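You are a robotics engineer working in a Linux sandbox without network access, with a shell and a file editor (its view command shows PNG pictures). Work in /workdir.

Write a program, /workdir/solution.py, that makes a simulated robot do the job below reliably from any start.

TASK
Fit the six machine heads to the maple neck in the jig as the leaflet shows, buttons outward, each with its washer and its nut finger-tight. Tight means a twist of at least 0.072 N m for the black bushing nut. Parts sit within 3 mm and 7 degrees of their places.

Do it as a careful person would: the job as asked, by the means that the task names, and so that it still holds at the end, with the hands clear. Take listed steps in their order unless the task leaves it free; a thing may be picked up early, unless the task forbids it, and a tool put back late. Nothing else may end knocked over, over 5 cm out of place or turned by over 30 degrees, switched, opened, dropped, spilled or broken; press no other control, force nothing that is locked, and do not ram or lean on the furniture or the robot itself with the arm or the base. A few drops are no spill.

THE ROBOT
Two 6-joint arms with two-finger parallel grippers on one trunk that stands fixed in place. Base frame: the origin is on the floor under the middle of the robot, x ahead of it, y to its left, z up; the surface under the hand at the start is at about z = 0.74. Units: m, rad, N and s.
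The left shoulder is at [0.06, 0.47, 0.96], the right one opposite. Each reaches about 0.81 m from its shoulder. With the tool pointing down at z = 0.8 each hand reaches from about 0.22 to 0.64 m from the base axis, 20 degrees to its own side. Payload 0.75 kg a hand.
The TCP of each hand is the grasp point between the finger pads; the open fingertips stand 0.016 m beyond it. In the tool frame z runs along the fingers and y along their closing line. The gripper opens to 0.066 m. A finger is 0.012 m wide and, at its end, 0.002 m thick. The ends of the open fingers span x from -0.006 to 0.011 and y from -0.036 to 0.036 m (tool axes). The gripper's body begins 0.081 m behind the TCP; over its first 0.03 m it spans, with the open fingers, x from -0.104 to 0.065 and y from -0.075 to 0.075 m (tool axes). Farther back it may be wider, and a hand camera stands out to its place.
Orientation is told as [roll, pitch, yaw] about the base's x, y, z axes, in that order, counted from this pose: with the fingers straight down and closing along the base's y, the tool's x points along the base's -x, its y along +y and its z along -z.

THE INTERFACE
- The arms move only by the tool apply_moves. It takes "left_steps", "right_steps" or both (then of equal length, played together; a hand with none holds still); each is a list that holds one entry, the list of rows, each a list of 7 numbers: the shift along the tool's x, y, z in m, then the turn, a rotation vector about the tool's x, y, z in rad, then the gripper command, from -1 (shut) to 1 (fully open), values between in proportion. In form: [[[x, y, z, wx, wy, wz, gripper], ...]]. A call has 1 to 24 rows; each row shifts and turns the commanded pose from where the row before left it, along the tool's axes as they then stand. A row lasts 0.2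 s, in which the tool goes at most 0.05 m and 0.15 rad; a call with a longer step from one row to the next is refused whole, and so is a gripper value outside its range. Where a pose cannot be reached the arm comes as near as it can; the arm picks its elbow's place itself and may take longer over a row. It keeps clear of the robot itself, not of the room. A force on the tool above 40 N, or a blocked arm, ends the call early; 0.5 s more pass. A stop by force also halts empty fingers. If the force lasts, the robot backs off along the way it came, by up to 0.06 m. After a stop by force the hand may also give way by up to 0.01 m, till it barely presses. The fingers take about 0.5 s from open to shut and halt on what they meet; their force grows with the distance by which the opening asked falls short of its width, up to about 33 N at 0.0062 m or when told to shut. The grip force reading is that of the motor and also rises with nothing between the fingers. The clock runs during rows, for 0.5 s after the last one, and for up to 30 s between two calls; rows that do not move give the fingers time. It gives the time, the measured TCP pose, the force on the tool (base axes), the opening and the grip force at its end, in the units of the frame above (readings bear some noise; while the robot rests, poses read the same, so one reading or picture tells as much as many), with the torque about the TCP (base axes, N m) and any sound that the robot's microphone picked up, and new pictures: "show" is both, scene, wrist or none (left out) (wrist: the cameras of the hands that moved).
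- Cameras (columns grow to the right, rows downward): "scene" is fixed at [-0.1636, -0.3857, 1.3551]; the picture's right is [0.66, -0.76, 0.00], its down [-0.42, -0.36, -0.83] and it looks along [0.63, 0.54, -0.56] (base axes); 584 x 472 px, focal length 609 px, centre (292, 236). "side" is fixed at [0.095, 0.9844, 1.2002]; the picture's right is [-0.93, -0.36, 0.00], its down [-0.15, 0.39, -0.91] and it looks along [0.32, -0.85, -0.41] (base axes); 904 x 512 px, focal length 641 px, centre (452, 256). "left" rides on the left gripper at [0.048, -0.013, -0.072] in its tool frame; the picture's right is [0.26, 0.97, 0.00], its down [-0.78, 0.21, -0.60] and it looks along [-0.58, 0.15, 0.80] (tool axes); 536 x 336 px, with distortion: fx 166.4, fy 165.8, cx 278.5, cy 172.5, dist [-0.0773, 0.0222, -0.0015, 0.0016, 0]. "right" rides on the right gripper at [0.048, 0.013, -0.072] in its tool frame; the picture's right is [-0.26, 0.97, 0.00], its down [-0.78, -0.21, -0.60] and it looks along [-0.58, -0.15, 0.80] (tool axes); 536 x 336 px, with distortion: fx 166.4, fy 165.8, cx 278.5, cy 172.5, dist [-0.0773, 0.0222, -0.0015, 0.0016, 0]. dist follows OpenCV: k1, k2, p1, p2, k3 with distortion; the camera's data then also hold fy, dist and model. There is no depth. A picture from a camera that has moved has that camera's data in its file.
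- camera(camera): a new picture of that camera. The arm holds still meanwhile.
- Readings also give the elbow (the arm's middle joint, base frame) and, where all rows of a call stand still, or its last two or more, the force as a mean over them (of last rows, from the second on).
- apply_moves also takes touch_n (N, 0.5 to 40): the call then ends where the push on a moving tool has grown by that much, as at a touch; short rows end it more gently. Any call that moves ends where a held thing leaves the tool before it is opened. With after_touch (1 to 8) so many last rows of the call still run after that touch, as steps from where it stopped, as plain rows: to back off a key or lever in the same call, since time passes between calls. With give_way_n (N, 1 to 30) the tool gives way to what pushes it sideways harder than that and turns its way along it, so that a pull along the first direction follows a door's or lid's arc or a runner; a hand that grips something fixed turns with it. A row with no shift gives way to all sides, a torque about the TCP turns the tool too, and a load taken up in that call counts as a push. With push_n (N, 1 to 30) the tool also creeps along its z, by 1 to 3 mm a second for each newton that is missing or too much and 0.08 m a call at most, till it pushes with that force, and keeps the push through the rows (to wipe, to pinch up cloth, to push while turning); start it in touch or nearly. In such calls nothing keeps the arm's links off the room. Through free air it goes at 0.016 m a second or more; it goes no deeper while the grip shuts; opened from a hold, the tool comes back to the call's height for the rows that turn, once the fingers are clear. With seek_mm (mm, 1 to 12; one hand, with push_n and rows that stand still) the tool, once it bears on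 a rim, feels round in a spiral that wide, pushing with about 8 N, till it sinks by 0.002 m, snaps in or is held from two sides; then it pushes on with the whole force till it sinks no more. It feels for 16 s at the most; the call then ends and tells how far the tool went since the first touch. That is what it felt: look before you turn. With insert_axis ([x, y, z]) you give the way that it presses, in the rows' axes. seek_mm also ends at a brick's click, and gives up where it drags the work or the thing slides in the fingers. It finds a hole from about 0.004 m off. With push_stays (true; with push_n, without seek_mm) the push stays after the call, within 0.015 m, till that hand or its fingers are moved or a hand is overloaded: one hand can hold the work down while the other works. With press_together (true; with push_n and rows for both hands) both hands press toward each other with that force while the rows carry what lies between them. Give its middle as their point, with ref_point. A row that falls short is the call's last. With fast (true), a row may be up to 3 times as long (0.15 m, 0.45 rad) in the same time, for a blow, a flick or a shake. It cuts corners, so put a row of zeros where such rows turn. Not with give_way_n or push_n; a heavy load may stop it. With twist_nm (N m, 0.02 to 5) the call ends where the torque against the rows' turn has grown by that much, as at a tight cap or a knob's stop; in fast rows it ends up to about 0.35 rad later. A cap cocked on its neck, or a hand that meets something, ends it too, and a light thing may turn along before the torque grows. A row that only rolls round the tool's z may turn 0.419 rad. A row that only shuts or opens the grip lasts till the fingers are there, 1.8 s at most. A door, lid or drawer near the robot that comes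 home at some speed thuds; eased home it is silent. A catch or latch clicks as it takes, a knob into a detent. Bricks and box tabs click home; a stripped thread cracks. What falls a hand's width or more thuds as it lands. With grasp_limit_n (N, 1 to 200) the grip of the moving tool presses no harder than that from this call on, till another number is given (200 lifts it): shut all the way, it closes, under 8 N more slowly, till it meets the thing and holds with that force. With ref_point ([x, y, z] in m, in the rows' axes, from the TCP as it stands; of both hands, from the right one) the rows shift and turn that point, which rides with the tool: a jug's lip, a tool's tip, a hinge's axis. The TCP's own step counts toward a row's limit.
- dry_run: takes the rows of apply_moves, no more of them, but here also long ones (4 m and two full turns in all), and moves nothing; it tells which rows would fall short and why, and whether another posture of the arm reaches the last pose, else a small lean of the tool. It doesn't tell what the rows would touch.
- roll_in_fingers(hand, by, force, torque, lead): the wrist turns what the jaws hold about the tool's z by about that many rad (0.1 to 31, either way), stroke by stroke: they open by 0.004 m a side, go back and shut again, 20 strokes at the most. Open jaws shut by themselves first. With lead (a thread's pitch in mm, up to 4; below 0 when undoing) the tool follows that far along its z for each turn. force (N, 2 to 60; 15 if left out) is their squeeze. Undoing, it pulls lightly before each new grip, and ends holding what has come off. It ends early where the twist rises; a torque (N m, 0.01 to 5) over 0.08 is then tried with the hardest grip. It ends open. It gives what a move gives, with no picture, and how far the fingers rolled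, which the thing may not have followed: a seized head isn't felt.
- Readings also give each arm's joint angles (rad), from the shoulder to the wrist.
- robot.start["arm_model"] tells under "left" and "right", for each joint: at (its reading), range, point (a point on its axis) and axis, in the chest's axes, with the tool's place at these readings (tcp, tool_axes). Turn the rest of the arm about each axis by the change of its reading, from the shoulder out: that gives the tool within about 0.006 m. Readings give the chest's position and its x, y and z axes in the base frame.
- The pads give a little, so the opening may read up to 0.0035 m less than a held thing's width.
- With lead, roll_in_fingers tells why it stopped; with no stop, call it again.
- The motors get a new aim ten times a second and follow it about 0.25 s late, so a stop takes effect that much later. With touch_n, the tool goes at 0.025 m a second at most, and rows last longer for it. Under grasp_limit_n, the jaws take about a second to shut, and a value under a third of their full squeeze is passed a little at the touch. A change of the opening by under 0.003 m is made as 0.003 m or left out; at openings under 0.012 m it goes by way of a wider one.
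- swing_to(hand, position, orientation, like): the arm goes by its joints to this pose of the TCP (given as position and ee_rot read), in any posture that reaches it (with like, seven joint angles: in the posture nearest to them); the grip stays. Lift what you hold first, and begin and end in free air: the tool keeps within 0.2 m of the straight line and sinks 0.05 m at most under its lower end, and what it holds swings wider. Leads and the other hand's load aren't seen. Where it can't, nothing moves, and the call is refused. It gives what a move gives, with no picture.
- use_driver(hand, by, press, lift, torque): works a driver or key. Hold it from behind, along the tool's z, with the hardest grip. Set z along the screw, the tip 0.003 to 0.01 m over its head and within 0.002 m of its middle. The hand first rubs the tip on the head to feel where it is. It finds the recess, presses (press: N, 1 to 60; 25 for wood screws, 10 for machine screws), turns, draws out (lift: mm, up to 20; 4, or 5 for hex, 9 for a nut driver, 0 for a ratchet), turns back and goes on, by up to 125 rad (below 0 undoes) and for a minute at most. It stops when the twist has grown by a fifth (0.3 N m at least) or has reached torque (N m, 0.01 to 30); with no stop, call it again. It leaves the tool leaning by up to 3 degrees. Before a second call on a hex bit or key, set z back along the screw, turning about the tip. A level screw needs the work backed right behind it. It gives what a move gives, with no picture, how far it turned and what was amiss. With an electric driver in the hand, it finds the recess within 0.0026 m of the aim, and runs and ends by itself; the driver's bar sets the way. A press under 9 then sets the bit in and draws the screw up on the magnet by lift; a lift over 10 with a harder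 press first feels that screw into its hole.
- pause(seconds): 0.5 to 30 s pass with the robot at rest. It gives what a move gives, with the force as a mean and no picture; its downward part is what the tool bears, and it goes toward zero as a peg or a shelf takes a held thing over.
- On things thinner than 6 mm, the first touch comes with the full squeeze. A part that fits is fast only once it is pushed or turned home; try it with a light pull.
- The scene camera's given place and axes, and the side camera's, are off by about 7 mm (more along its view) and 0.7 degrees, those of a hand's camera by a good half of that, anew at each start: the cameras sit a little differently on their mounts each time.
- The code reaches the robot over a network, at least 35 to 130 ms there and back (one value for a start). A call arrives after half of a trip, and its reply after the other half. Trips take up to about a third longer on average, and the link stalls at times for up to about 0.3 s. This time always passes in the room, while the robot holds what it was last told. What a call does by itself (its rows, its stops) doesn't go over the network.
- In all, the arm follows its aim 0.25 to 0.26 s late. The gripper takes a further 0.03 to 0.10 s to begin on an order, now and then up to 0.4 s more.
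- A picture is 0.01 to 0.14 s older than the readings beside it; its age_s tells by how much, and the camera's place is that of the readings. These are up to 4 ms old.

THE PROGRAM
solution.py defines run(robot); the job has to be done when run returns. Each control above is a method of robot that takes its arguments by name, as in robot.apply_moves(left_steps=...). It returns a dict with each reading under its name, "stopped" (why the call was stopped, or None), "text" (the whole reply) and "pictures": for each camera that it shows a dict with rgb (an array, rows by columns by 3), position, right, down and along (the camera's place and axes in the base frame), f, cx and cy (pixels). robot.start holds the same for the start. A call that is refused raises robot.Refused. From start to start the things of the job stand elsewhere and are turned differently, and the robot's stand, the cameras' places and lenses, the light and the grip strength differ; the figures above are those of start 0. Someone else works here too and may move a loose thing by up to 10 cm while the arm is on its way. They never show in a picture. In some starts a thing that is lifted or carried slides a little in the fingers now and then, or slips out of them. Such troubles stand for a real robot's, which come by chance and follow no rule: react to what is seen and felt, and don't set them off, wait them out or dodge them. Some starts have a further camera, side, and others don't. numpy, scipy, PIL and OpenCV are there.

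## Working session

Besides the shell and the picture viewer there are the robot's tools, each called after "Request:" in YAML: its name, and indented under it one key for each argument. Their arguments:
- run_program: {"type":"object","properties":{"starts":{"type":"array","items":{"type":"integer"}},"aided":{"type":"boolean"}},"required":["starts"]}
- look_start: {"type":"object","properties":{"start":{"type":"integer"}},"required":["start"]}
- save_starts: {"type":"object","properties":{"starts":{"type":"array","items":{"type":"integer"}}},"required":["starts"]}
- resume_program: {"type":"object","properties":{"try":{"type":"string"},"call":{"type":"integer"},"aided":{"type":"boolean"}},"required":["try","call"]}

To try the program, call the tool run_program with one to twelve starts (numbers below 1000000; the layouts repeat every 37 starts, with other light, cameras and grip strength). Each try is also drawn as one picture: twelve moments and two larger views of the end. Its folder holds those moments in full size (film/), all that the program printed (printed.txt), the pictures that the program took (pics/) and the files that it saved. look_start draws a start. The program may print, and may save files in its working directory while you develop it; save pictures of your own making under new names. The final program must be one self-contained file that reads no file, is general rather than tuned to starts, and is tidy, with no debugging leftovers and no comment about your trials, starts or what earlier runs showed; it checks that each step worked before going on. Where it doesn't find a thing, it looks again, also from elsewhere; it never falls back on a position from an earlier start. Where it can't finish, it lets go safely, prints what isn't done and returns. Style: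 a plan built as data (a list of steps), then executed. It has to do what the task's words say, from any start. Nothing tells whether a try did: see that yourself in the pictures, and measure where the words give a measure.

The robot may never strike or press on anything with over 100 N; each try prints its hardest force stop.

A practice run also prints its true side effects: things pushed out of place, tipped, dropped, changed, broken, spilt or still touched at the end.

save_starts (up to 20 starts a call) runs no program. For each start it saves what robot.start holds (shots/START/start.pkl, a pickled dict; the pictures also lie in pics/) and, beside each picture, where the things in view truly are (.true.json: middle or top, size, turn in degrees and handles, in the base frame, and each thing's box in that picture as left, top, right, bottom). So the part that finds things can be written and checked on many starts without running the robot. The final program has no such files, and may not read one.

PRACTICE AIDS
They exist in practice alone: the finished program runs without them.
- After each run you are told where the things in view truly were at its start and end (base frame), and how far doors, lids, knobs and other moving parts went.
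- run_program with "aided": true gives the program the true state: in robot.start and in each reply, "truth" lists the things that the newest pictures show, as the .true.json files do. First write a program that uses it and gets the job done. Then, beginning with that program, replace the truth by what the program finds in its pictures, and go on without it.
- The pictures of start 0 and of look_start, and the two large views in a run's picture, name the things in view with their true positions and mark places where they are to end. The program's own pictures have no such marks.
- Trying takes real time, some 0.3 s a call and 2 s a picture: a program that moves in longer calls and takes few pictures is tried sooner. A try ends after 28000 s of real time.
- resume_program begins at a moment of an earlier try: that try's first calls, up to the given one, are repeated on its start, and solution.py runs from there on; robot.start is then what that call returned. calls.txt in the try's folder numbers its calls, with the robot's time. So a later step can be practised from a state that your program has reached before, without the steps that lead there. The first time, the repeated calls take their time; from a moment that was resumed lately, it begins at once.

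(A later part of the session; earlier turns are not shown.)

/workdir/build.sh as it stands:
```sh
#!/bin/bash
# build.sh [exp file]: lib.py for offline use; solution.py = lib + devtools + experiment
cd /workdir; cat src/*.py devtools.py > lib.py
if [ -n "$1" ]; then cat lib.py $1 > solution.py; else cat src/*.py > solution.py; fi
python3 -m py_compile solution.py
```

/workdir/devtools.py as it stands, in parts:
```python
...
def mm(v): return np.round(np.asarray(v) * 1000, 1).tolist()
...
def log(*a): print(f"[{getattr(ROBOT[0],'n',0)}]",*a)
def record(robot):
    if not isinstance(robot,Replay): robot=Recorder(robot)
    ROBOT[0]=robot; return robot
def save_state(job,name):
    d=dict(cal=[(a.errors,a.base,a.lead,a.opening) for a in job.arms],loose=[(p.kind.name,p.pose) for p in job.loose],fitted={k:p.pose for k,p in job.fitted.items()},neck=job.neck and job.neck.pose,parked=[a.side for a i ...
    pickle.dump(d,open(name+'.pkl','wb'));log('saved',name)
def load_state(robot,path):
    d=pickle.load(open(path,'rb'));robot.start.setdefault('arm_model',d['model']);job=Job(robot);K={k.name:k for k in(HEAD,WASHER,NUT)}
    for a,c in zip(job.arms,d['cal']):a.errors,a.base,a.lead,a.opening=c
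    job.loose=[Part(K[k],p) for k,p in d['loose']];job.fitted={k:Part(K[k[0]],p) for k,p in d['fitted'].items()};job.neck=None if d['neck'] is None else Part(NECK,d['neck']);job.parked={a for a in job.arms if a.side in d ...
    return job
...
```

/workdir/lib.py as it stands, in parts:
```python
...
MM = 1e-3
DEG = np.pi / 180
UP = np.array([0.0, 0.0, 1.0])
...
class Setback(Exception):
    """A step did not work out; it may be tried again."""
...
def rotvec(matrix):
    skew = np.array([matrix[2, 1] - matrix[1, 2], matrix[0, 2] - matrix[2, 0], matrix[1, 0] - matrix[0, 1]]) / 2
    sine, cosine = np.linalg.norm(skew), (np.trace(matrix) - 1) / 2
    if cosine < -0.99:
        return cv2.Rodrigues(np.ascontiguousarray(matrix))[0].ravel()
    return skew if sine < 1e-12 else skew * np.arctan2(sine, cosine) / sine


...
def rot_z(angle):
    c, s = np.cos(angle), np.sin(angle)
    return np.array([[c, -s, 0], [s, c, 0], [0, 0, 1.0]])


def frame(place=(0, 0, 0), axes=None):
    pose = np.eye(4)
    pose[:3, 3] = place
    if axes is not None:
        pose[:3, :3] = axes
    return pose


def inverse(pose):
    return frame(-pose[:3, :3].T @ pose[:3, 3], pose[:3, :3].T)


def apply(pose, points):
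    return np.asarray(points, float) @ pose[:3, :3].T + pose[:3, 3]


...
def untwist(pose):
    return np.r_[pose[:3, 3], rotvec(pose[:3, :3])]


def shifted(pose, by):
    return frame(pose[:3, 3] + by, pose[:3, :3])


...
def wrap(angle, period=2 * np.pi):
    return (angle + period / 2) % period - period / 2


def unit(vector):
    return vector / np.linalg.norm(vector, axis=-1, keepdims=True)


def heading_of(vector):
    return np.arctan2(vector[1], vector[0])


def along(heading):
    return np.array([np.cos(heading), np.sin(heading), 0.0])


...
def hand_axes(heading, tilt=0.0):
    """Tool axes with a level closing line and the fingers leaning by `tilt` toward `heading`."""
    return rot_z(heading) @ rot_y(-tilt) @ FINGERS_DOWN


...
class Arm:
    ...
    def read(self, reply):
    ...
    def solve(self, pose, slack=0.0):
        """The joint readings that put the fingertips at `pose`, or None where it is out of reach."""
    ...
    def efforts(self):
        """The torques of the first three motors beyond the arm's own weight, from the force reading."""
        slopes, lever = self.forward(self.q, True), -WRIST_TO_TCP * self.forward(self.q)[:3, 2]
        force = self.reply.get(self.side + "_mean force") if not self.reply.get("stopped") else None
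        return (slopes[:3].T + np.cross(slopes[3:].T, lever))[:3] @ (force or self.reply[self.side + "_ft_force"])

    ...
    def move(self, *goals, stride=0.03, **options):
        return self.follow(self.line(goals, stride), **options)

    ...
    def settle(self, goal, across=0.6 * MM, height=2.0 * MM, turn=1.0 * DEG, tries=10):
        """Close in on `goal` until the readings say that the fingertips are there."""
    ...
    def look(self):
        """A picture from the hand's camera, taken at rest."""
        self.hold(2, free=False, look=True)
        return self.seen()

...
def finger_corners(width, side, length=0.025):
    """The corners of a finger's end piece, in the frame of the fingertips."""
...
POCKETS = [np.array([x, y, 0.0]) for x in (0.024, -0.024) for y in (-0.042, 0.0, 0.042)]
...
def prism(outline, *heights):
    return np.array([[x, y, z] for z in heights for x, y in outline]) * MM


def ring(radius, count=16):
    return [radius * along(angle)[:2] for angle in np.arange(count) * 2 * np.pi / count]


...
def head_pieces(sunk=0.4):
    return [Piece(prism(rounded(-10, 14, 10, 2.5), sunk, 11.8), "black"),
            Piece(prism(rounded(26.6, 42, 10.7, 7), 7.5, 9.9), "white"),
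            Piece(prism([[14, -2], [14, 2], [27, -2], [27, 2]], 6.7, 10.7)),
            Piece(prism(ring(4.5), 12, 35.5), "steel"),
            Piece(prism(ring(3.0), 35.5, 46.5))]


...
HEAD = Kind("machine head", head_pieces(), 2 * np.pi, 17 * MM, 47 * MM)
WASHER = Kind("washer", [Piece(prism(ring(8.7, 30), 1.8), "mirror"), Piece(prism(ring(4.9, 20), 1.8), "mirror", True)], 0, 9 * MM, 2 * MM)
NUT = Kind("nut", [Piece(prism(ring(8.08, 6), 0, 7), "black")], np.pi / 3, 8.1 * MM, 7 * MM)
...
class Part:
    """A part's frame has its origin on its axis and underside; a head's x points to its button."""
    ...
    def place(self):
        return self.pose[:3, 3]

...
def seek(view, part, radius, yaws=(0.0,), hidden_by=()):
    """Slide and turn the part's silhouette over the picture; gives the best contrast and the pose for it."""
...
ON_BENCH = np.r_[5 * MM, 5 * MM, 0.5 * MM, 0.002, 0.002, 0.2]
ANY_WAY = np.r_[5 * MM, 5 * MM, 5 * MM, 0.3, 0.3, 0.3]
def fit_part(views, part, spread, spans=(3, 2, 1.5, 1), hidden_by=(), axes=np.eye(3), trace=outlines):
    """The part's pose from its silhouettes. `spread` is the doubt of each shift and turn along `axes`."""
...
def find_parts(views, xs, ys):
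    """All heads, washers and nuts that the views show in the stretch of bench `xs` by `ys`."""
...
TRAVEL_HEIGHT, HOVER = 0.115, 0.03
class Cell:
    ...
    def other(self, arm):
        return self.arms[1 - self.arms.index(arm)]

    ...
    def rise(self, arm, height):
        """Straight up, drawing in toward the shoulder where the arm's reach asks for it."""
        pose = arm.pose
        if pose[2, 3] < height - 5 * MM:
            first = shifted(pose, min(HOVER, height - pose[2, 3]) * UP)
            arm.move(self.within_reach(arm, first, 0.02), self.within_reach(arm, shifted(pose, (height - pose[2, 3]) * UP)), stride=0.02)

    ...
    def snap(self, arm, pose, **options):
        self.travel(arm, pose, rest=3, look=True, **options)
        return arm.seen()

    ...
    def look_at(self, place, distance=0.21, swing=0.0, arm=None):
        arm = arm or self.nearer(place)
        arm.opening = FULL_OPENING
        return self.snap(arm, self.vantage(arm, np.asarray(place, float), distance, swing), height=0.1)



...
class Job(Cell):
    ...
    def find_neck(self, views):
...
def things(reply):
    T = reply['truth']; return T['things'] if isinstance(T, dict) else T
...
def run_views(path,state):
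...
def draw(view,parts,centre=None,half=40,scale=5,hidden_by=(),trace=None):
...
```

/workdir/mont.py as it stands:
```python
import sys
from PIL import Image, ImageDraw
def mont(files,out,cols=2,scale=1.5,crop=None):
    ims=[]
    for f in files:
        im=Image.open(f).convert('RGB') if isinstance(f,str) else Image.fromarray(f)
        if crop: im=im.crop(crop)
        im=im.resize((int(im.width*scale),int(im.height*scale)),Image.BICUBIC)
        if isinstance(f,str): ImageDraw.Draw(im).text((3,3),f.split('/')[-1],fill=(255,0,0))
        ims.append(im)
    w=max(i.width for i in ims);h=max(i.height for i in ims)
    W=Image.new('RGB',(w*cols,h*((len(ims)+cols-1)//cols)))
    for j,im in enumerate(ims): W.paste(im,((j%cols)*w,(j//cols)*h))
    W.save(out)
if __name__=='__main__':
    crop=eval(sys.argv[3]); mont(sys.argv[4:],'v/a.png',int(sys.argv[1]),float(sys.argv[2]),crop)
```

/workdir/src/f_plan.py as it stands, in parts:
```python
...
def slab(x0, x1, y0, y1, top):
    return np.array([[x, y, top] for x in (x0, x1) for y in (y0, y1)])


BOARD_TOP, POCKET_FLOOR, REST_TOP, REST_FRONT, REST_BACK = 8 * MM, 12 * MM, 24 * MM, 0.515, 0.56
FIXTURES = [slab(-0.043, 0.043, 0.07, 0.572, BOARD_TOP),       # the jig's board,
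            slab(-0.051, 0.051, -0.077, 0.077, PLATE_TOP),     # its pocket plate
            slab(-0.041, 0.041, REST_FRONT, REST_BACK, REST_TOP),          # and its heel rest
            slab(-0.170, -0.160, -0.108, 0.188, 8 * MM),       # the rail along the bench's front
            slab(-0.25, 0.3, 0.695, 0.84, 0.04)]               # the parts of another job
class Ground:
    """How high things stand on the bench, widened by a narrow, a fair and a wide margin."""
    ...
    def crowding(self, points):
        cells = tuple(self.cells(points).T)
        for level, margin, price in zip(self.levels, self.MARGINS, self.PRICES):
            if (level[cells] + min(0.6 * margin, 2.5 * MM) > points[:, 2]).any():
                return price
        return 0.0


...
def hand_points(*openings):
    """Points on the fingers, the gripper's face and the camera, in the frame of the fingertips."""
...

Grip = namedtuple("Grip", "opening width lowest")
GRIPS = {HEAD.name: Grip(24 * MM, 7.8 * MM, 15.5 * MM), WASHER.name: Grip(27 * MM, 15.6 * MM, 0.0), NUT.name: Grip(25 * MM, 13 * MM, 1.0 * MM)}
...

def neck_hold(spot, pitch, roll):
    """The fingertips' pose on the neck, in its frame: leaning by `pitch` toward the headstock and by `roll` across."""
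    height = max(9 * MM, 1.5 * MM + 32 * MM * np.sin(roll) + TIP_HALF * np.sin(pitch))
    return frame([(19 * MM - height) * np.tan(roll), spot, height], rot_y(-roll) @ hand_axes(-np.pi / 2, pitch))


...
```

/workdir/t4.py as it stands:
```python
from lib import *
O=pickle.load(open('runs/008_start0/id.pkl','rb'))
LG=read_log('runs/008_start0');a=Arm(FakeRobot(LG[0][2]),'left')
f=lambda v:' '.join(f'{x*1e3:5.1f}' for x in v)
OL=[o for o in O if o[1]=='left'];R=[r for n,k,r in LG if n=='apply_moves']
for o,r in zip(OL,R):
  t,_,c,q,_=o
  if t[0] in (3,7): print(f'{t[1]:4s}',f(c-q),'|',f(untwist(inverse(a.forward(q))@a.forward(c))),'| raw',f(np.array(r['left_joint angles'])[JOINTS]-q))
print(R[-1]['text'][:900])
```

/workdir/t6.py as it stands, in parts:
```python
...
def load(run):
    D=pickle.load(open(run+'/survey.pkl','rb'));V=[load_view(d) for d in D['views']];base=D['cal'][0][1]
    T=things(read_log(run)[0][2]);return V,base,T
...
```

```bash
cd /workdir; cat runs/018_start0/printed.txt | head -85 | cut -c1-150
```

```text
[0] carry washer 2.5 right 0 52 45 [-90.3, -68.0, -0.5]
[4]   hover [-90.1, -68.2, -0.0] 0.95 ([-90.4, -68.2, 1.0], 55.0, 0)
[9]   down [0.6, 0.1, -0.0] [-0.4 -2.6  0.3]
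[10]   press [0.7, 0.1, -0.0] [-0.1 -5.1 -1. ]
[10]   near [0.1, -0.1, -0.1] 0.89 both [0.8, 0.6, -2.1] 0.99
[11]   gripped 17.2 [0.7, 3.0, -0.1] 4.9
[12]   in hand [0.9, 0.1, -0.1] turn [1.1 5.5 0.1] 0.98 17.2
[14]   in hand [0.7, 0.1, -0.1] turn [0.9 1.7 0. ] 0.79 17.2
[16]   in hand [0.8, 0.0, -0.0] turn [ 0.4  2.2 -0.1] 0.79 17.0
[16]   truth ([-21.3, -42.5, 74.0], 48.0, 2) [-20.8, -42.6, 73.4]
[21]  round post [-0.0, 0.3, 49.9] ([-22.3, -41.5, 51.0], 48.0, 3)
[23]  down [1.2, 0.2, 42.8] ([-21.3, -42.5, 45.0], 70.0, 33)
[25]  open [0.6, -0.7, 39.7] ([-21.3, -42.5, 45.0], 71.0, 33)
[27]  up [-0.0, -0.1, 73.4] ([-21.3, -42.5, 45.0], 71.0, 33)
[27]  seen [-0.1, 0.4, 38.2] 14 0.49
[27] carry washer 5.1 right 0 7 52 [-148.0, -61.5, -0.4]
[29]   hover [-147.8, -61.8, -0.0] 0.98 ([-148.4, -60.8, 1.0], 92.0, 0)
[33]   down [0.3, -0.8, -0.3] [ 0.  -4.3 -1.7]
[34]   press [0.5, -0.8, -0.3] [ 0.  -6.8 -3.1]
[34]   near [-0.2, 0.0, -0.0] 0.73 both [0.8, -0.1, -1.7] 0.85
[35]   gripped 16.4 [0.5, 0.5, -0.2] 33.4
[36]   in hand [0.1, -0.0, -0.2] turn [0.7 8.  0.2] 0.92 16.4
[38]   in hand [0.5, 0.0, -0.2] turn [-0.  -0.7 -0.1] 0.88 16.4
[40]   in hand [0.2, 0.1, -0.2] turn [0.4 0.8 0.3] 0.78 16.4
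[40]   truth ([-20.0, -0.5, 77.0], 136.0, 2) [-19.8, -0.0, 75.8]
[46]  round post [0.3, 0.1, 52.0] ([-21.0, -0.5, 53.0], 137.0, 2)
[48]  down [-0.5, -1.2, 39.6] ([-22.1, -1.5, 41.0], 136.0, 4)
[50]  open [0.1, -1.5, 39.5] ([-22.1, -1.5, 40.0], 136.0, 0)
[52]  up [-0.4, -1.9, 74.7] ([-22.1, -1.5, 40.0], 136.0, 0)
[52]  seen [0.1, -0.6, 37.6] 6 0.75
[52] carry washer 3.7 right 24 98 45 [-129.8, 143.1, 0.2]
[54]   hover [-130.2, 141.7, 0.0] 1.0 ([-129.3, 143.1, 1.0], 90.0, 0)
[59]   down [1.1, 0.4, -0.4] [ 0.1 -2.9  0.5]
[60]   press [2.3, 1.2, -0.2] [-0.1 -3.1 -0.7]
[60]   near [0.2, -0.4, 0.0] 0.74 both [0.1, 0.4, -0.6] 0.85
[61]   gripped 15.8 [5.9, 1.3, -0.8] 7.8
[62]   in hand [5.3, 0.1, -0.7] turn [-1.7 -1.9  0.9] 0.98 15.8
[64]   in hand [5.2, 0.1, -0.6] turn [-1.  -0.3  0.5] 0.98 15.8
[66]   in hand [5.2, 0.3, -0.5] turn [ 0.3 -0.5 -0.2] 0.86 15.5
[66]   truth ([25.7, -43.8, 75.0], 22.0, 3) [24.3, -43.4, 75.6]
[77]  round post [0.0, -1.7, 49.4] ([20.7, -42.8, 46.0], 63.0, 37)
[79]  down [3.1, 0.0, 49.0] ([22.7, -40.8, 46.0], 66.0, 36)
[81]  open [3.0, 0.1, 49.0] ([21.7, -41.8, 45.0], 63.0, 36)
[83]  up [1.3, 2.5, 80.0] ([21.7, -41.8, 45.0], 63.0, 36)
[83]  seen [-0.2, 0.2, 37.8] 15 0.5
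[83] carry washer 5.8 left 42 0 285 [-91.5, -2.6, -0.2]
[87]   hover [-91.8, -2.7, 0.0] 0.56 ([-92.1, -3.1, 1.0], 105.0, 0)
[92]   down [-0.6, 0.4, 0.3] [ 1.  -3.3  0.3]
[93]   press [-0.5, 0.0, 0.2] [ 0.9 -4.8 -0.6]
[93]   near [0.2, -0.7, -0.0] 0.38 both [0.5, -0.1, -0.2] 0.4
[94]   gripped 15.8 [4.5, 1.1, 1.3] 8.0
[95]   in hand [4.9, 0.0, 1.2] turn [-1.1  6.2  0.8] 0.56 15.8
[97]   in hand [3.7, -0.2, 1.3] turn [-0.4  1.4  0.3] 0.58 15.8
[100]   in hand [5.2, -0.0, 1.3] turn [ 0.3  7.8 -0.2] 0.56 15.8
[100]   truth ([23.0, -0.8, 76.0], 37.0, 14) [22.6, 0.7, 74.9]
[110]  round post [1.5, -0.8, 54.3] ([23.9, -2.8, 55.0], 37.0, 14)
[112]  down [1.3, -1.6, 46.1] ([22.9, -2.8, 47.0], 37.0, 18)
[114]  open [0.8, -1.5, 43.2] ([22.0, -0.8, 40.0], 38.0, 0)
[116]  up [0.9, -0.7, 72.8] ([22.0, -0.8, 40.0], 38.0, 0)
[116]  seen [0.3, 0.1, 38.3] 2 0.72
[116] carry washer 3.7 right 12 180 52 [-181.0, 58.2, -0.1]
[121]   hover [-180.4, 57.9, -0.0] 1.0 ([-180.7, 58.3, 1.0], 95.0, 0)
[127]   down [-0.6, -1.2, 0.8] [-0.3 -1.6  0.8]
[128]   press [-0.4, -1.7, -0.7] [ 0.1 -3.   0.2]
[128]   near [0.2, -0.0, -0.0] 0.75 both [-1.0, 0.1, -1.7] 0.93
[129]   gripped 15.5 [3.3, -0.8, -0.1] 13.0
[130]   in hand [3.9, 0.0, -0.1] turn [-1.5  3.7  0.4] 0.88 15.5
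[132]   in hand [3.8, 0.0, -0.1] turn [-0.2 -2.2  0.1] 0.88 15.5
[135]   in hand [4.5, 0.0, -0.1] turn [-1.5  2.4  0.4] 0.8 15.5
[135]   truth ([-20.8, 39.5, 70.0], -16.0, 4) [-22.0, 38.8, 69.6]
[142]  round post [0.2, 0.5, 49.3] ([-20.8, 43.5, 50.0], -16.0, 4)
[144]  down [0.8, 1.6, 47.7] ([-19.8, 44.5, 49.0], -16.0, 3)
[146]  open [0.3, 0.6, 42.7] ([-21.8, 41.5, 40.0], -16.0, 0)
[148]  up [-1.2, -0.3, 76.5] ([-21.8, 41.5, 40.0], -16.0, 0)
[148]  seen [0.1, 0.2, 38.1] 1 0.82
[148] carry washer 3.5 left 18 7 315 [-175.7, 220.3, 1.6]
[153]   hover [-175.9, 220.1, -0.0] 0.94 ([-174.9, 220.3, 1.0], 82.0, 0)
[160]   down [-0.3, -0.7, 0.3] [ 0.2 -2.7 -0.6]
[161]   press [-0.2, -0.8, 0.2] [ 0.5 -4.7 -0.7]
[161]   near [0.1, -0.2, -0.0] 0.65 both [0.8, 0.2, -1.0] 0.86
[162]   gripped 24.4 [3.6, 0.7, 0.7] 4.0
[163]   in hand [3.8, 0.5, 0.6] turn [ 3.7  2.3 -1.3] 0.93 24.4
[165]   in hand [3.8, 0.5, 0.6] turn [ 0. -0.  0.] 0.0 0.0
[168]   in hand [3.7, 0.7, 0.5] turn [ 0.8  3.  -0.3] 0.32 0.0
[168]   truth ([22.0, -0.8, 40.0], 38.0, 0) [21.0, 42.8, 70.8]
```

```bash
cd /workdir
cat > t17.py <<'E'
import json,glob,numpy as np
J=np.load('v/jigs.npy');print(J.shape)
for s in range(37):
    seen={}
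    for f in glob.glob(f'shots/{s}/pics/*.true.json'):
        T=json.load(open(f));T=T['things'] if isinstance(T,dict) else T
        for t in T: seen[tuple(t['centre'])]=t
    odd=[(t['name'].split()[-1],t['centre'],t['tilt'],t['foot_top_z']) for t in seen.values() if t['tilt']>1 or t['foot_top_z'][0]>0.7405]
    if odd: print(s,odd)
E
python3 t17.py; cat t6.py
```

```text
(37, 2)
3 [('washer', [0.298, 0.095, 0.749], 0, [0.748, 0.75]), ('washer', [0.299, -0.114, 0.749], 0, [0.748, 0.75])]
4 [('washer', [0.348, 0.017, 0.749], 0, [0.748, 0.75])]
6 [('washer', [0.345, 0.089, 0.746], 42, [0.738, 0.755])]
11 [('washer', [0.347, 0.104, 0.749], 0, [0.748, 0.75]), ('washer', [0.347, 0.047, 0.749], 0, [0.748, 0.75])]
12 [('washer', [0.346, -0.041, 0.749], 0, [0.748, 0.75])]
13 [('washer', [0.298, 0.046, 0.749], 0, [0.748, 0.75])]
17 [('washer', [0.398, 0.019, 0.749], 0, [0.748, 0.75]), ('washer', [0.398, -0.042, 0.749], 0, [0.748, 0.75]), ('washer', [0.398, -0.077, 0.749], 0, [0.748, 0.75])]
18 [('washer', [0.296, 0.054, 0.749], 0, [0.748, 0.75])]
20 [('washer', [0.238, -0.095, 0.745], 32, [0.739, 0.752])]
24 [('washer', [0.246, 0.037, 0.749], 0, [0.748, 0.75])]
27 [('washer', [0.398, 0.063, 0.749], 0, [0.748, 0.75])]
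29 [('washer', [0.298, 0.069, 0.749], 0, [0.748, 0.75]), ('washer', [0.298, -0.037, 0.749], 0, [0.748, 0.75])]
32 [('washer', [0.299, 0.176, 0.749], 0, [0.748, 0.75])]
33 [('washer', [0.348, 0.023, 0.749], 0, [0.748, 0.75])]
34 [('washer', [0.297, 0.079, 0.749], 0, [0.748, 0.75])]
35 [('washer', [0.298, -0.129, 0.749], 0, [0.748, 0.75]), ('washer', [0.297, -0.231, 0.749], 0, [0.748, 0.75])]
from lib import *
from mont import mont
def load(run):
    D=pickle.load(open(run+'/survey.pkl','rb'));V=[load_view(d) for d in D['views']];base=D['cal'][0][1]
    T=things(read_log(run)[0][2]);return V,base,T
if __name__=='__main__':
  for run in sys.argv[1:]:
    V,base,T=load(run);t=time.time()
    P=find_parts(V,np.arange(-.25,.16,.00125),np.arange(-.22,.69,.00125));print(run,len(P),time.time()-t)
    for p in sorted(P,key=lambda p:(p.kind.name,-p.quality)):
        if p.quality<.45:continue
        c=apply(p.pose,[.016*(p.kind is HEAD),0,p.kind.height/2])
        tt=[(apply(base,t['centre'])-c,t) for t in T if p.kind.name in t['name']];d,t=min(tt,key=lambda e:np.linalg.norm(e[0]))
        print(p.kind.name[-6:],f'{p.quality:.2f}',mm(p.place),round(p.lean/DEG),*((mm(d),round(wrap(t['yaw']*DEG+np.pi/2-p.yaw,p.kind.period or 1e-9)/DEG)) if np.linalg.norm(d)<.012 else ['-']))
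```

```bash
cd /workdir; ./build.sh exp.py; cat > t16.py <<'E'
from lib import *
from mont import mont
V,L=run_views('runs/018_start0','runs/016_start0/lowered.pkl')
ims=[]
for n in (87,93,95,97,100,110,66,77,21,27,52,116):
    view=V[n]
    T=[t for t in things(L[n][2]) if 'washer' in t['name']]
    P=[apply(view.arm.base,np.array(t['centre'])+[.0007,.0045,-.0007]) for t in T]
    p=min(P,key=lambda p:np.linalg.norm(p-view.tips[:3,3]))
    ims.append(draw(view,[Part(WASHER,frame(p))],half=32,scale=7))
mont(ims,'v/a.png',4,1)
E
python3 t16.py
```

```text
(no output)
```

View /workdir/v/a.png

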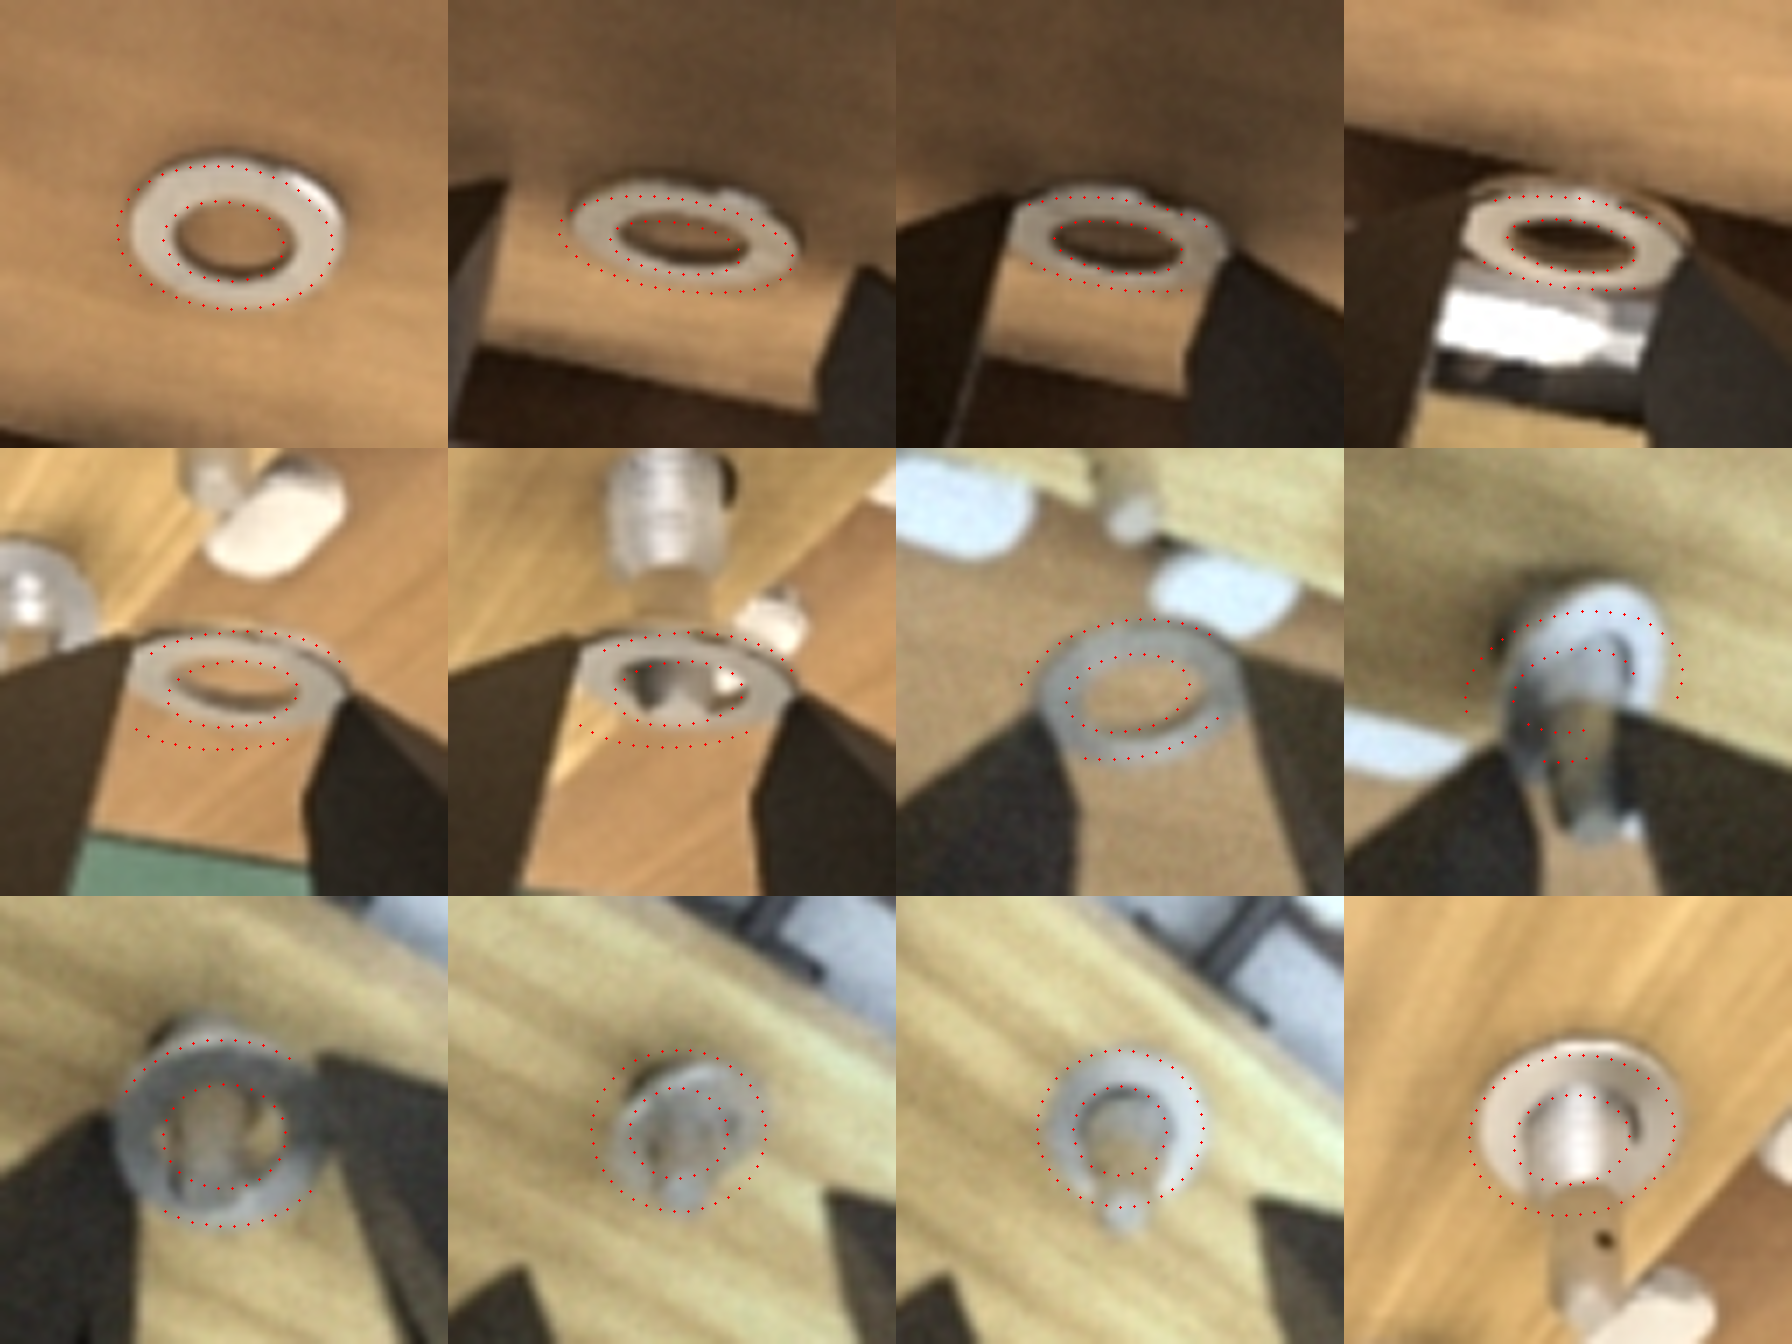

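```bash
cd /workdir; python3 - <<'E'
p='src/f_plan.py';s=open(p).read()
old=s[s.index('Grip = namedtuple'):s.index('def neck_hold')]
new='''Grip = namedtuple("Grip", "opening width force lowest")
GRIPS = {HEAD.name: Grip(24 * MM, 7.8 * MM, 200, 15.5 * MM), WASHER.name: Grip(27 * MM, 16.2 * MM, 12, 0.0), NUT.name: Grip(25 * MM, 13.3 * MM, 20, 0.0)}
HEADINGS, TILTS = np.arange(0, 360, 7.5) * DEG, np.arange(0, 49, 6) * DEG
TIP_HALF = 4.93 * MM


def grip_pose(kind, place, heading, tilt):
    """The fingertips' pose for taking a part that stands at `place`. Flat parts are taken with the tips' low corners."""
    back = {HEAD.name: 0.0, NUT.name: 0.4, WASHER.name: 0.75}[kind.name] * TIP_HALF * min(1.0, tilt / (18 * DEG))
    lift = GRIPS[kind.name].lowest + TIP_HALF * np.sin(tilt)
    return frame(place + lift * UP + back * np.cos(tilt) * along(heading), hand_axes(heading, tilt))


def strain(arm, pose):
    """How badly the arm is placed for fine work at `pose`."""
    q = arm.solve(pose)
    if q is None or arm.solve(shifted(pose, HOVER * UP)) is None:
        return np.inf
    return 5 * max(0.0, 0.7 - q[2]) + 8 * max(0.0, q[1] - 1.08) + 3 * max(0.0, 0.5 - q[4]) + 0.1 * abs(q[5]) + 0.1 * abs(q[3]) + 4 * max(0.0, abs(q[5]) - 2.7)


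def grip_costs(arm, kind, place, ground):
    """The cost of each tilt (rows) and heading (columns) of the hand at a part that stands at `place`."""
    grip, costs = GRIPS[kind.name], np.full((len(TILTS), len(HEADINGS)), np.inf)
    if np.hypot(*(place - arm.root)[:2]) < 0.79:
        points = hand_points(grip.opening, grip.width)
        for (i, tilt), (j, heading) in itertools.product(enumerate(TILTS), enumerate(HEADINGS)):
            pose = grip_pose(kind, place, heading, tilt)
            cost = strain(arm, pose)
            if cost < np.inf:
                costs[i, j] = cost + ground.crowding(apply(pose, points)) + 2.0 * tilt ** 2 + 0.5 * tilt
    return costs


Carry = namedtuple("Carry", "cost arm part tilt heading turn target")
Carry.__doc__ = "Take `part` with `arm` at this `tilt` and `heading`, `turn` the hand about the vertical and put the part at the place `target`."


def best_carry(arm, part, taking, target, leaving):
    """Join the costs of `taking` the part and of `leaving` it at the pose `target`; only a head has to keep to its yaw."""
    if part.kind is NUT:
        taking = np.where(np.abs(wrap(HEADINGS - part.yaw, NUT.period)) <= HEADINGS[1] / 2 + 1e-9, taking, np.inf)
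    if part.kind is HEAD:
        turn = heading_of(target[:, 0]) - part.yaw
        leaving = np.roll(leaving, -int(round(turn / HEADINGS[1])), axis=1)
        costs = taking + np.maximum(leaving, (np.roll(leaving, 1, axis=1) + np.roll(leaving, -1, axis=1)) / 2)
    else:
        costs = taking + leaving.min(1, keepdims=True)
    i, j = np.unravel_index(costs.argmin(), costs.shape)
    if part.kind is not HEAD:
        turn = HEADINGS[leaving[i].argmin()] - HEADINGS[j]
    return Carry(costs[i, j], arm, part, TILTS[i], HEADINGS[j], turn, target[:3, 3])


def cheapest(options):
    return min(options, key=lambda option: option[0])


'''
s=s.replace(old,new)
open(p,'w').write(s)
E
cat > src/g_job.py <<'E'

# ------------------------------------------------------------------------------------ finding and carrying

SEATS = [frame(pocket - np.sign(pocket[0]) * np.array([2 * MM, 0, 0]) + POCKET_FLOOR * UP, rot_z(0.0 if pocket[0] > 0 else np.pi))
         for pocket in POCKETS]
SURVEY = [(-0.13, 0.6), (-0.13, 0.44), (0.05, 0.4), (-0.13, 0.28), (0.05, 0.18), (-0.13, 0.12), (-0.13, -0.02), (-0.11, -0.14), (0.06, -0.12)]
BENCH_X, BENCH_Y = np.arange(-0.25, 0.17, 1.25 * MM), np.arange(-0.23, 0.69, 1.25 * MM)
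SPOTS = [np.array([x, y, 0.0]) for x in (-0.125, -0.105, -0.085) for y in np.arange(-0.15, 0.4, 0.015)]
RELAY_PRICE = 3.0


def blocks_of(part):
    return [apply(part.pose, piece.corners) for piece in part.kind.pieces if not piece.hole]


def lowest_tip(arm):
    return min(apply(arm.pose, finger_corners(arm.width, side)[:4])[:, 2].min() for side in (-1, 1))


class Job(Cell):
    """What is known of the parts, and the steps that fit them."""

    def __init__(self, robot):
        super().__init__(robot)
        self.loose, self.fitted, self.neck = [], {}, None
        self.hand = None                            # the arm that holds a part, the part and its pose in the fingers

    def survey(self):
        self.views += [self.look_at([x, y, 0]) for x, y in SURVEY]
        self.loose = find_parts(self.views, BENCH_X, BENCH_Y)
        self.find_neck(self.views)

    def look_round(self, place):
        """Look again at the bench round `place`, and take what is seen there for what was known."""
        views = [self.look_at(np.clip(place * [1, 1, 0] + [0, y, 0], [-0.13, -0.14, 0], [0.06, 0.6, 0])) for y in (-0.06, 0.06)]
        seen = find_parts(views, BENCH_X, BENCH_Y[np.abs(BENCH_Y - place[1]) < 0.2])
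        seen = [part for part in seen if not any(np.hypot(*(part.place - done.place)[:2]) < 0.02 for done in self.fitted.values())]
        self.loose = seen + [part for part in self.loose if np.hypot(*(part.place - place)[:2]) > 0.05
                             and not any(np.hypot(*(part.place - other.place)[:2]) < 0.012 for other in seen)]

    def ground(self, without=None):
        trunk = apply(self.arms[0].base, slab(-0.1, 0.175, -0.7, 0.7, 0.84))
        parts = [part for part in [*self.loose, *self.fitted.values(), self.neck] if part and part is not without]
        return Ground(FIXTURES + [trunk] + [block for part in parts for block in blocks_of(part)])

    def free_spots(self, kind, ground, count=6):
        """Clear places on the bench that both hands reach well."""
        room = np.vstack([prism(ring(radius), 0) for radius in (0, 8, 15, 22 if kind is HEAD else 18)])
        spots = sorted(SPOTS, key=lambda spot: max(np.linalg.norm(spot - arm.root) for arm in self.arms) + 0.05 * min(ground.crowding(spot + room), 99))
        chosen = []
        for spot in spots:
            if all(np.linalg.norm(spot - other) > 0.028 for other in chosen):
                chosen.append(spot)
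        return chosen[:count]

    def plan_carry(self, kind, target, leaving):
        """The best way to get a loose part to `target`; it may first lead to a spot where the part is handed over or turned."""
        taking = {(arm, part): grip_costs(arm, kind, part.place * [1, 1, 0], self.ground(without=part))
                  for part in self.loose if part.kind is kind for arm in self.arms}
        if not taking:
            raise Setback(f"no loose {kind.name} is known")
        options = [best_carry(arm, part, costs, target, leaving[arm]) for (arm, part), costs in taking.items()]
        if cheapest(options).cost > RELAY_PRICE + min(costs.min() for costs in leaving.values()) + 1.0:
            ground = self.ground()
            for spot in self.free_spots(kind, ground):
                there = {arm: grip_costs(arm, kind, spot, ground) for arm in self.arms}
                for yaw in HEADINGS[::2] if kind is HEAD else [0.0]:
                    laid = Part(kind, frame(spot, rot_z(yaw)))
                    onward = cheapest([best_carry(arm, laid, there[arm], target, leaving[arm]) for arm in self.arms]).cost
                    onward += RELAY_PRICE + ground.crowding(np.vstack(blocks_of(laid)) * [1, 1, 0])
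                    first = cheapest([best_carry(arm, part, costs, laid.pose, there[arm]) for (arm, part), costs in taking.items()])
                    options.append(first._replace(cost=first.cost + onward))
        carry = cheapest(options)
        log('carry', kind.name, round(carry.cost, 1), carry.arm.side, round(carry.tilt / DEG), round(carry.heading / DEG), round(wrap(carry.turn) / DEG), mm(carry.part.place), mm(carry.target))
        if carry.cost == np.inf:
            raise Setback(f"no {kind.name} can be brought there")
        return carry

    def fetch(self, kind, target, leaving=None):
        """Pick up a part that is to go to the pose `target`; gives the axes that the part is to have there."""
        leaving = leaving or {arm: grip_costs(arm, kind, target[:3, 3], self.ground()) for arm in self.arms}
        for _ in range(3):
            carry = self.plan_carry(kind, target, leaving)
            yaw = carry.part.yaw
            self.take(carry)
            if kind is not HEAD:
                yaw = carry.part.yaw + wrap(carry.heading - heading_of(np.cross(carry.arm.pose[:3, 1], UP)))
            goal = frame(carry.target, rot_z(yaw + carry.turn))
            if np.array_equal(carry.target, target[:3, 3]):
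                return goal[:3, :3]
            self.lay_down(goal)
        raise Setback(f"the {kind.name} does not come within reach")

    def relocate(self, part, view, radius=7 * MM):
        score, pose = seek(view, part, radius, (-0.1, 0.0, 0.1) if part.kind.period else (0.0,))
        found = fit_part([view], Part(part.kind, pose), ON_BENCH * [1, 1, 0.2, 1, 1, 1])
        log('  hover', mm(found.place - part.place), round(score, 2), round(found.quality, 2))
        if found.quality < 0.5:
            self.look_round(part.place)
            raise Setback(f"the {part.kind.name} is not where it was")
        part.pose, part.quality = found.pose, found.quality

    def touch_down(self, arm, goal):
        """Lower the fingertips at `goal` until they stand on what is under them."""
        arm.move(shifted(goal, -1.5 * MM * UP), stride=0.002, free=False)
        for _ in range(4):
            before = arm.pose[2, 3]
            arm.move(shifted(goal, (before - goal[2, 3] - 3 * MM) * UP), stride=0.002, free=False, rest=1, look=True)
            log('  touch', mm(arm.pose[:3, 3] - goal[:3, 3]), np.round(arm.efforts(), 1))
            if before - arm.pose[2, 3] < 0.4 * MM:
                return
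        raise Setback("the fingers do not find the bench")

    def take(self, carry):
        arm, part, yaw = carry.arm, carry.part, carry.part.yaw
        kind, grip = part.kind, GRIPS[part.kind.name]
        part.pose = frame(part.place * [1, 1, 0], rot_z(yaw))

        def goal():
            heading = carry.heading + (wrap(part.yaw - yaw) if kind is HEAD else wrap(part.yaw - carry.heading, kind.period) if kind is NUT else 0)
            return grip_pose(kind, part.place, heading, carry.tilt) @ frame([getattr(self, 'back', 0), 0, 0])

        arm.opening = grip.opening
        above = self.snap(arm, shifted(goal(), (HOVER + 8 * MM * (kind is HEAD)) * UP))
        self.relocate(part, above)
        for height in (HOVER - 8 * MM, 10 * MM, 4 * MM):
            arm.move(shifted(goal(), height * UP), stride=0.005)
        if kind is HEAD:
            arm.move(goal(), stride=0.002, free=False)
            part.pose = fit_part([above, arm.look()], part, ON_BENCH * [0.3, 0.3, 2, 1, 1, 0.2], spans=(2, 1.5, 1)).pose
        for attempt in range(3 * (kind is not HEAD)):
            arm.settle(shifted(goal(), 4 * MM * UP), across=1.0 * MM, height=2.5 * MM, turn=2 * DEG, tries=3)
            self.touch_down(arm, goal())
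            sight = unit(part.place - above.pose[:3, 3])
            part.pose = shifted(part.pose, sight * (lowest_tip(arm) - part.place[2]) / sight[2])
            found = fit_part([arm.seen()], part, ON_BENCH * [0.15, 0.15, 0.2, 1, 1, 0.2], spans=(2, 1.5, 1))
            log('  near', mm(found.place - part.place), round(found.quality, 2))
            part.pose = found.pose if found.quality > 0.6 else part.pose
            miss = (inverse(goal()) @ arm.pose)[:3, 3]
            if abs(miss[0]) < 1.6 * MM * np.cos(carry.tilt) and abs(miss[1]) < 2.5 * MM or attempt == 2:
                break
            arm.move(shifted(goal(), 5 * MM * UP), stride=0.003)
        width = arm.grip(0.0, force=grip.force)
        held = inverse(arm.pose) @ part.pose
        log('  gripped', mm(width), mm(held[:3, 3]))
        held[1, 3] = 0.0
        if abs(width - grip.width) > 2 * MM:
            arm.grip(grip.opening)
            raise Setback(f"the fingers missed the {kind.name}")
        self.loose.remove(part)
        self.hand = (arm, part, held)

    def bring(self, pose):
        """Carry the held part to `pose`, and look how it sits in the fingers."""
        arm, part, held = self.hand
        return self.inspect(self.snap(arm, pose @ inverse(held)))

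    def inspect(self, view):
        """Take the held part's pose in the fingers from the view; tells whether the view shows it."""
        arm, part, held = self.hand
        if arm.width < GRIPS[part.kind.name].width - 3 * MM:
            raise Setback(f"the {part.kind.name} slipped out of the fingers")
        fingers = [apply(view.tips, finger_corners(view.width, side, 0.04)) for side in (-1, 1)]
        best = Part(part.kind, view.tips @ held)
        for slide in np.array([0, -3, 3, -6, 6]) * MM:
            spread = np.r_[1.5 * MM, 0.1 * MM, 0.3 * MM, 0.02, 0.2 if part.kind is WASHER else 0.03, 0.03]
            seen = fit_part([view], Part(part.kind, view.tips @ shifted(held, [slide, 0, 0])), spread, axes=view.tips[:3, :3], hidden_by=fingers)
            best = seen if seen.quality > best.quality + 0.1 else best
            if best.quality > 0.75:
                break
        log('  in hand', mm((inverse(view.tips) @ best.pose - held)[:3, 3]), np.round(rotvec(view.tips[:3, :3].T @ best.pose[:3, :3] @ held[:3, :3].T) / DEG), round(best.quality, 2), mm(arm.width))
        if best.quality > 0.65:
            self.hand = (arm, part, inverse(view.tips) @ best.pose)
        return best.quality > 0.65

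    def holding_at(self, pose, rise=0.0):
        """The fingertips' pose that has the held part `rise` above `pose`."""
        return shifted(pose @ inverse(self.hand[2]), rise * UP)

    def let_go(self, pose):
        (arm, part, _), self.hand = self.hand, None
        part.pose = pose
        arm.grip(GRIPS[part.kind.name].opening)
        return part

    def lay_down(self, pose):
        arm = self.hand[0]
        self.bring(shifted(pose, 0.02 * UP))
        arm.move(self.holding_at(pose, 5 * MM), stride=0.005)
        self.touch_down(arm, self.holding_at(pose))
        placed = arm.pose @ self.hand[2]
        self.loose.append(self.let_go(frame(placed[:3, 3] * [1, 1, 0], rot_z(heading_of(placed[:, 0])))))
        self.rise(arm, 0.075)

    def seat_head(self, index):
        seat = SEATS[index]
        self.fetch(HEAD, seat)
        arm = self.hand[0]
        self.bring(shifted(seat, 0.02 * UP))
        arm.move(self.holding_at(seat, 8 * MM), stride=0.004)
        arm.settle(self.holding_at(seat, 7 * MM), across=0.45 * MM, turn=0.7 * DEG)
        miss = lambda: mm(untwist(inverse(seat) @ arm.pose @ self.hand[2]) * [1, 1, 1, .0573, .0573, .0573])
        log('  above', miss())
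        arm.move(self.holding_at(seat, -2 * MM), stride=0.002, free=False)
        log('  down', miss())
        for radius in (1.0 * MM, 1.6 * MM, 2.2 * MM):
            if (arm.pose @ self.hand[2])[2, 3] < POCKET_FLOOR + 1.5 * MM:
                break
            arm.move(*[self.holding_at(seat @ frame(radius * along(t), rot_z(2 * DEG * np.sin(1.5 * t))), -3 * MM) for t in np.linspace(0, 4 * np.pi, 20)],
                     self.holding_at(seat, -2 * MM), free=False)
            log('  wiggled', miss())
        self.fitted[HEAD.name, index] = self.let_go(seat)
        low = arm.look()
        self.rise(arm, 0.075)
        seen = fit_part([low, arm.look()], Part(HEAD._replace(pieces=head_pieces(3.5)), seat), ANY_WAY)
        log('  seated?', mm(untwist(inverse(seat) @ seen.pose) * [1, 1, 1, .0573, .0573, .0573]), round(seen.quality, 2))
E
cat >> devtools.py <<'E'
POSTS=[s[:3,3]*[1,1,0] for s in SEATS]
def tru(arm,word,near,r=None,off=(.0007,.0045,.0003)):
    r=r or arm.reply
    try:T=[t for t in things(r) if word in t['name']]
    except Exception: return None
    if not T:return None
    t=min(T,key=lambda t:np.linalg.norm(apply(arm.base,np.array(t['centre'])+off)-near))
    return mm(apply(arm.base,np.array(t['centre'])+off)),t['yaw'],t['tilt']
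E
cat > exp.py <<'E'
def run(robot):
    robot=record(robot)
    j=load_state(robot,'/workdir/runs/016_start0/lowered.pkl');j.neck.pose=frame(REST_TOP*UP);j.parked={j.arms[0]}
    j.loose=[p for p in j.loose if p.kind is not WASHER or p.place[1]>.2]
    for k in (3,4,0,1,5):j.fitted[WASHER.name,k]=Part(WASHER,frame(POSTS[k]+.038*UP))
    post=POSTS[4];target=frame(post+.044*UP)
    others=[p for p in j.loose if p.kind is NUT and abs(p.place[1]-.2)>.01]
    for p in others:p.kind=NUT._replace(name='x')
    leaving={a:grip_costs(a,NUT,post+.044*UP,j.ground()) for a in j.arms}
    for a in j.arms:leaving[a][1:]=np.inf
    j.back=3.3*MM
    axes=j.fetch(NUT,target,leaving);arm=j.hand[0]
    for p in others:p.kind=NUT
    pose=frame(post,axes);j.bring(shifted(pose,.075*UP));held=j.hand[2]
    at=lambda z:j.holding_at(pose,z)
    def say(w):
        v=arm.look();log(w,mm((arm.pose@held)[:3,3]-post),np.round(arm.efforts(),1),tru(arm,'nut',post+.045*UP));return v
    arm.move(at(.065),stride=.004);arm.settle(at(.064),across=.7*MM,tries=6)
    arm.move(at(.054),stride=.003,free=False);arm.settle(at(.053),across=.35*MM,turn=.7*DEG,tries=6);say('round post')
    pickle.dump((held,axes,arm.side),open('held.pkl','wb'));save_state(j,'nut')
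    arm.move(at(.044),stride=.002,free=False);say('down')
    for k in range(4):
        r=robot.roll_in_fingers(hand=arm.side,by=[3.1,6.3,18.9,31][k],force=10,torque=.09,lead=1.0);arm.read(r);log(r['t'],mm(arm.pose[:3,3]-post),mm(arm.width),r['text'][r['text'].index('chest axes')+60:])
        r=robot.camera(camera=arm.side);log(tru(arm,'nut',post+.045*UP,r))
E
./build.sh exp.py; sed -n 426,428p runs/018_start0/calls.txt
```

```text
426 818.4 s apply_moves
427 819.4 s apply_moves
428 820.8 s apply_moves
```

Request:
resume_program:
  try: "018_start0"
  call: 427
  aided: true

```text
start 0: the program ran to its end; ended at 1042 s after 54 calls; force stops 0; side effects: nt nut0 is still touched; picture: runs/019_start0/film.png
truly, at the start (base frame, m): maple guitar neck middle [0.592, 0.18, 0.753], turned -90.0 degrees; black machine head middle [0.371, 0.18, 0.763], turned -167.0 degrees; steel washer middle [0.286, 0.175, 0.741], turned 82.0 degrees; black machine head middle [0.343, 0.553, 0.763], turned -58.0 degrees; steel washer middle [0.332, 0.098, 0.741], turned 90.0 degrees; black machine head middle [0.335, 0.483, 0.763], turned 79.0 degrees; steel washer middle [0.37, -0.048, 0.741], turned 105.0 degrees; black machine head middle [0.323, 0.3, 0.763], turned -69.0 degrees; steel washer middle [0.372, -0.113, 0.741], turned 55.0 degrees; black machine head middle [0.337, 0.412, 0.763], turned -165.0 degrees; steel washer middle [0.281, 0.013, 0.741], turned 95.0 degrees; black machine head middle [0.373, 0.043, 0.763], turned 131.0 degrees; steel washer middle [0.314, -0.106, 0.741], turned 92.0 degrees; black bushing nut middle [0.328, 0.155, 0.743], turned -115.0 degrees; black bushing nut middle [0.383, 0.237, 0.743], turned -56.0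 degrees; black bushing nut middle [0.381, 0.106, 0.743], turned 37.0 degrees
truly, at the end (base frame, m): maple guitar neck middle [0.462, 0.194, 0.778], turned -90.0 degrees; black machine head middle [0.5, -0.086, 0.775], turned -90.0 degrees; steel washer middle [0.286, 0.175, 0.741], turned 82.0 degrees; black machine head middle [0.424, -0.044, 0.775], turned 87.0 degrees; steel washer middle [0.484, -0.086, 0.785], turned 64.0 degrees; black machine head middle [0.5, -0.045, 0.775], turned -90.0 degrees; steel washer middle [0.484, -0.045, 0.78], turned 38.0 degrees; black machine head middle [0.424, -0.003, 0.775], turned 89.0 degrees; steel washer middle [0.44, -0.087, 0.784], turned 75.0 degrees; black machine head middle [0.425, -0.087, 0.775], turned 90.0 degrees; steel washer middle [0.439, -0.003, 0.78], turned -17.0 degrees; black machine head middle [0.5, -0.003, 0.775], turned -90.0 degrees; steel washer middle [0.44, -0.045, 0.78], turned 136.0 degrees; black bushing nut middle [0.44, -0.045, 0.788], turned -8.0 degrees; black bushing nut middle [0.383, 0.237, 0.743], turned -56.0 degrees; black bushing nut middle [0.381, 0.106, 0.743], turned 37.0 degrees
[0] carry nut 5.6 left 0 338 -38 [-133.7, 199.7, 0.6] [-125.0, 15.0, 0.0]
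[4]   hover [0.0, 0.4, -0.0] 0.92 1.0
[11]   touch [-0.8, 0.5, -0.3] [-0.9 -6.6 -1.7]
[11]   near [0.0, 0.2, -0.0] 0.94
[12]   gripped 13.2 [-3.7, -1.7, 0.2]
[15]   in hand [-0.2, 0.1, -0.1] [ 0.  0. -0.] 1.0 13.2
[18]   touch [-1.3, -1.3, -0.6] [ 0.  -6.6 -4.1]
[20] carry nut 2.5 right 0 60 -7 [-126.3, 13.7, -0.0] [-22.0, 0.0, 44.0]
[25]   hover [-0.3, -0.4, -0.0] 0.87 0.97
[30]   touch [-1.2, -0.2, -0.3] [ 0.2 -6.  -2. ]
[30]   near [0.2, 0.1, -0.0] 0.87
[31]   gripped 13.2 [-4.0, 3.3, -0.0]
[33]   in hand [-0.4, 0.0, 0.1] [-0.  0.  0.] 1.0 13.2
[44] round post [0.8, 0.7, 53.2] [ 0.1 -0.3 -0.3] ([-21.0, 0.5, 57.0], -157.0, 1)
[44] saved nut
[46] down [0.8, 0.2, 45.9] [ 0.1 -3.4 -1. ] ([-21.0, -0.5, 50.0], -157.0, 1)
[47] 920.8 [-1.0, 4.1, 45.4] 22.7 0]]
fingers rolled: 3.107
strokes: 4
[48] ([-21.0, -0.5, 49.0], 23.0, 0)
[49] 983.0 [0.0, 3.4, 41.5] 65.9 0]]
fingers rolled: 4.73
strokes: 5
[50] ([-22.0, -0.5, 49.0], 111.0, 0)
[51] 1017.9 [1.1, 2.1, 42.7] 13.7 0]]
fingers rolled: 1.396
strokes: 4
stopped: the arm has no room for the strokes
[52] ([-22.0, -0.5, 49.0], 31.0, 0)
[53] 1041.4 [-0.2, 1.9, 41.6] 13.7 0]]
fingers rolled: 0.611
strokes: 3
stopped: the arm has no room for the strokes
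[54] ([-22.0, -0.5, 48.0], -8.0, 0)
```

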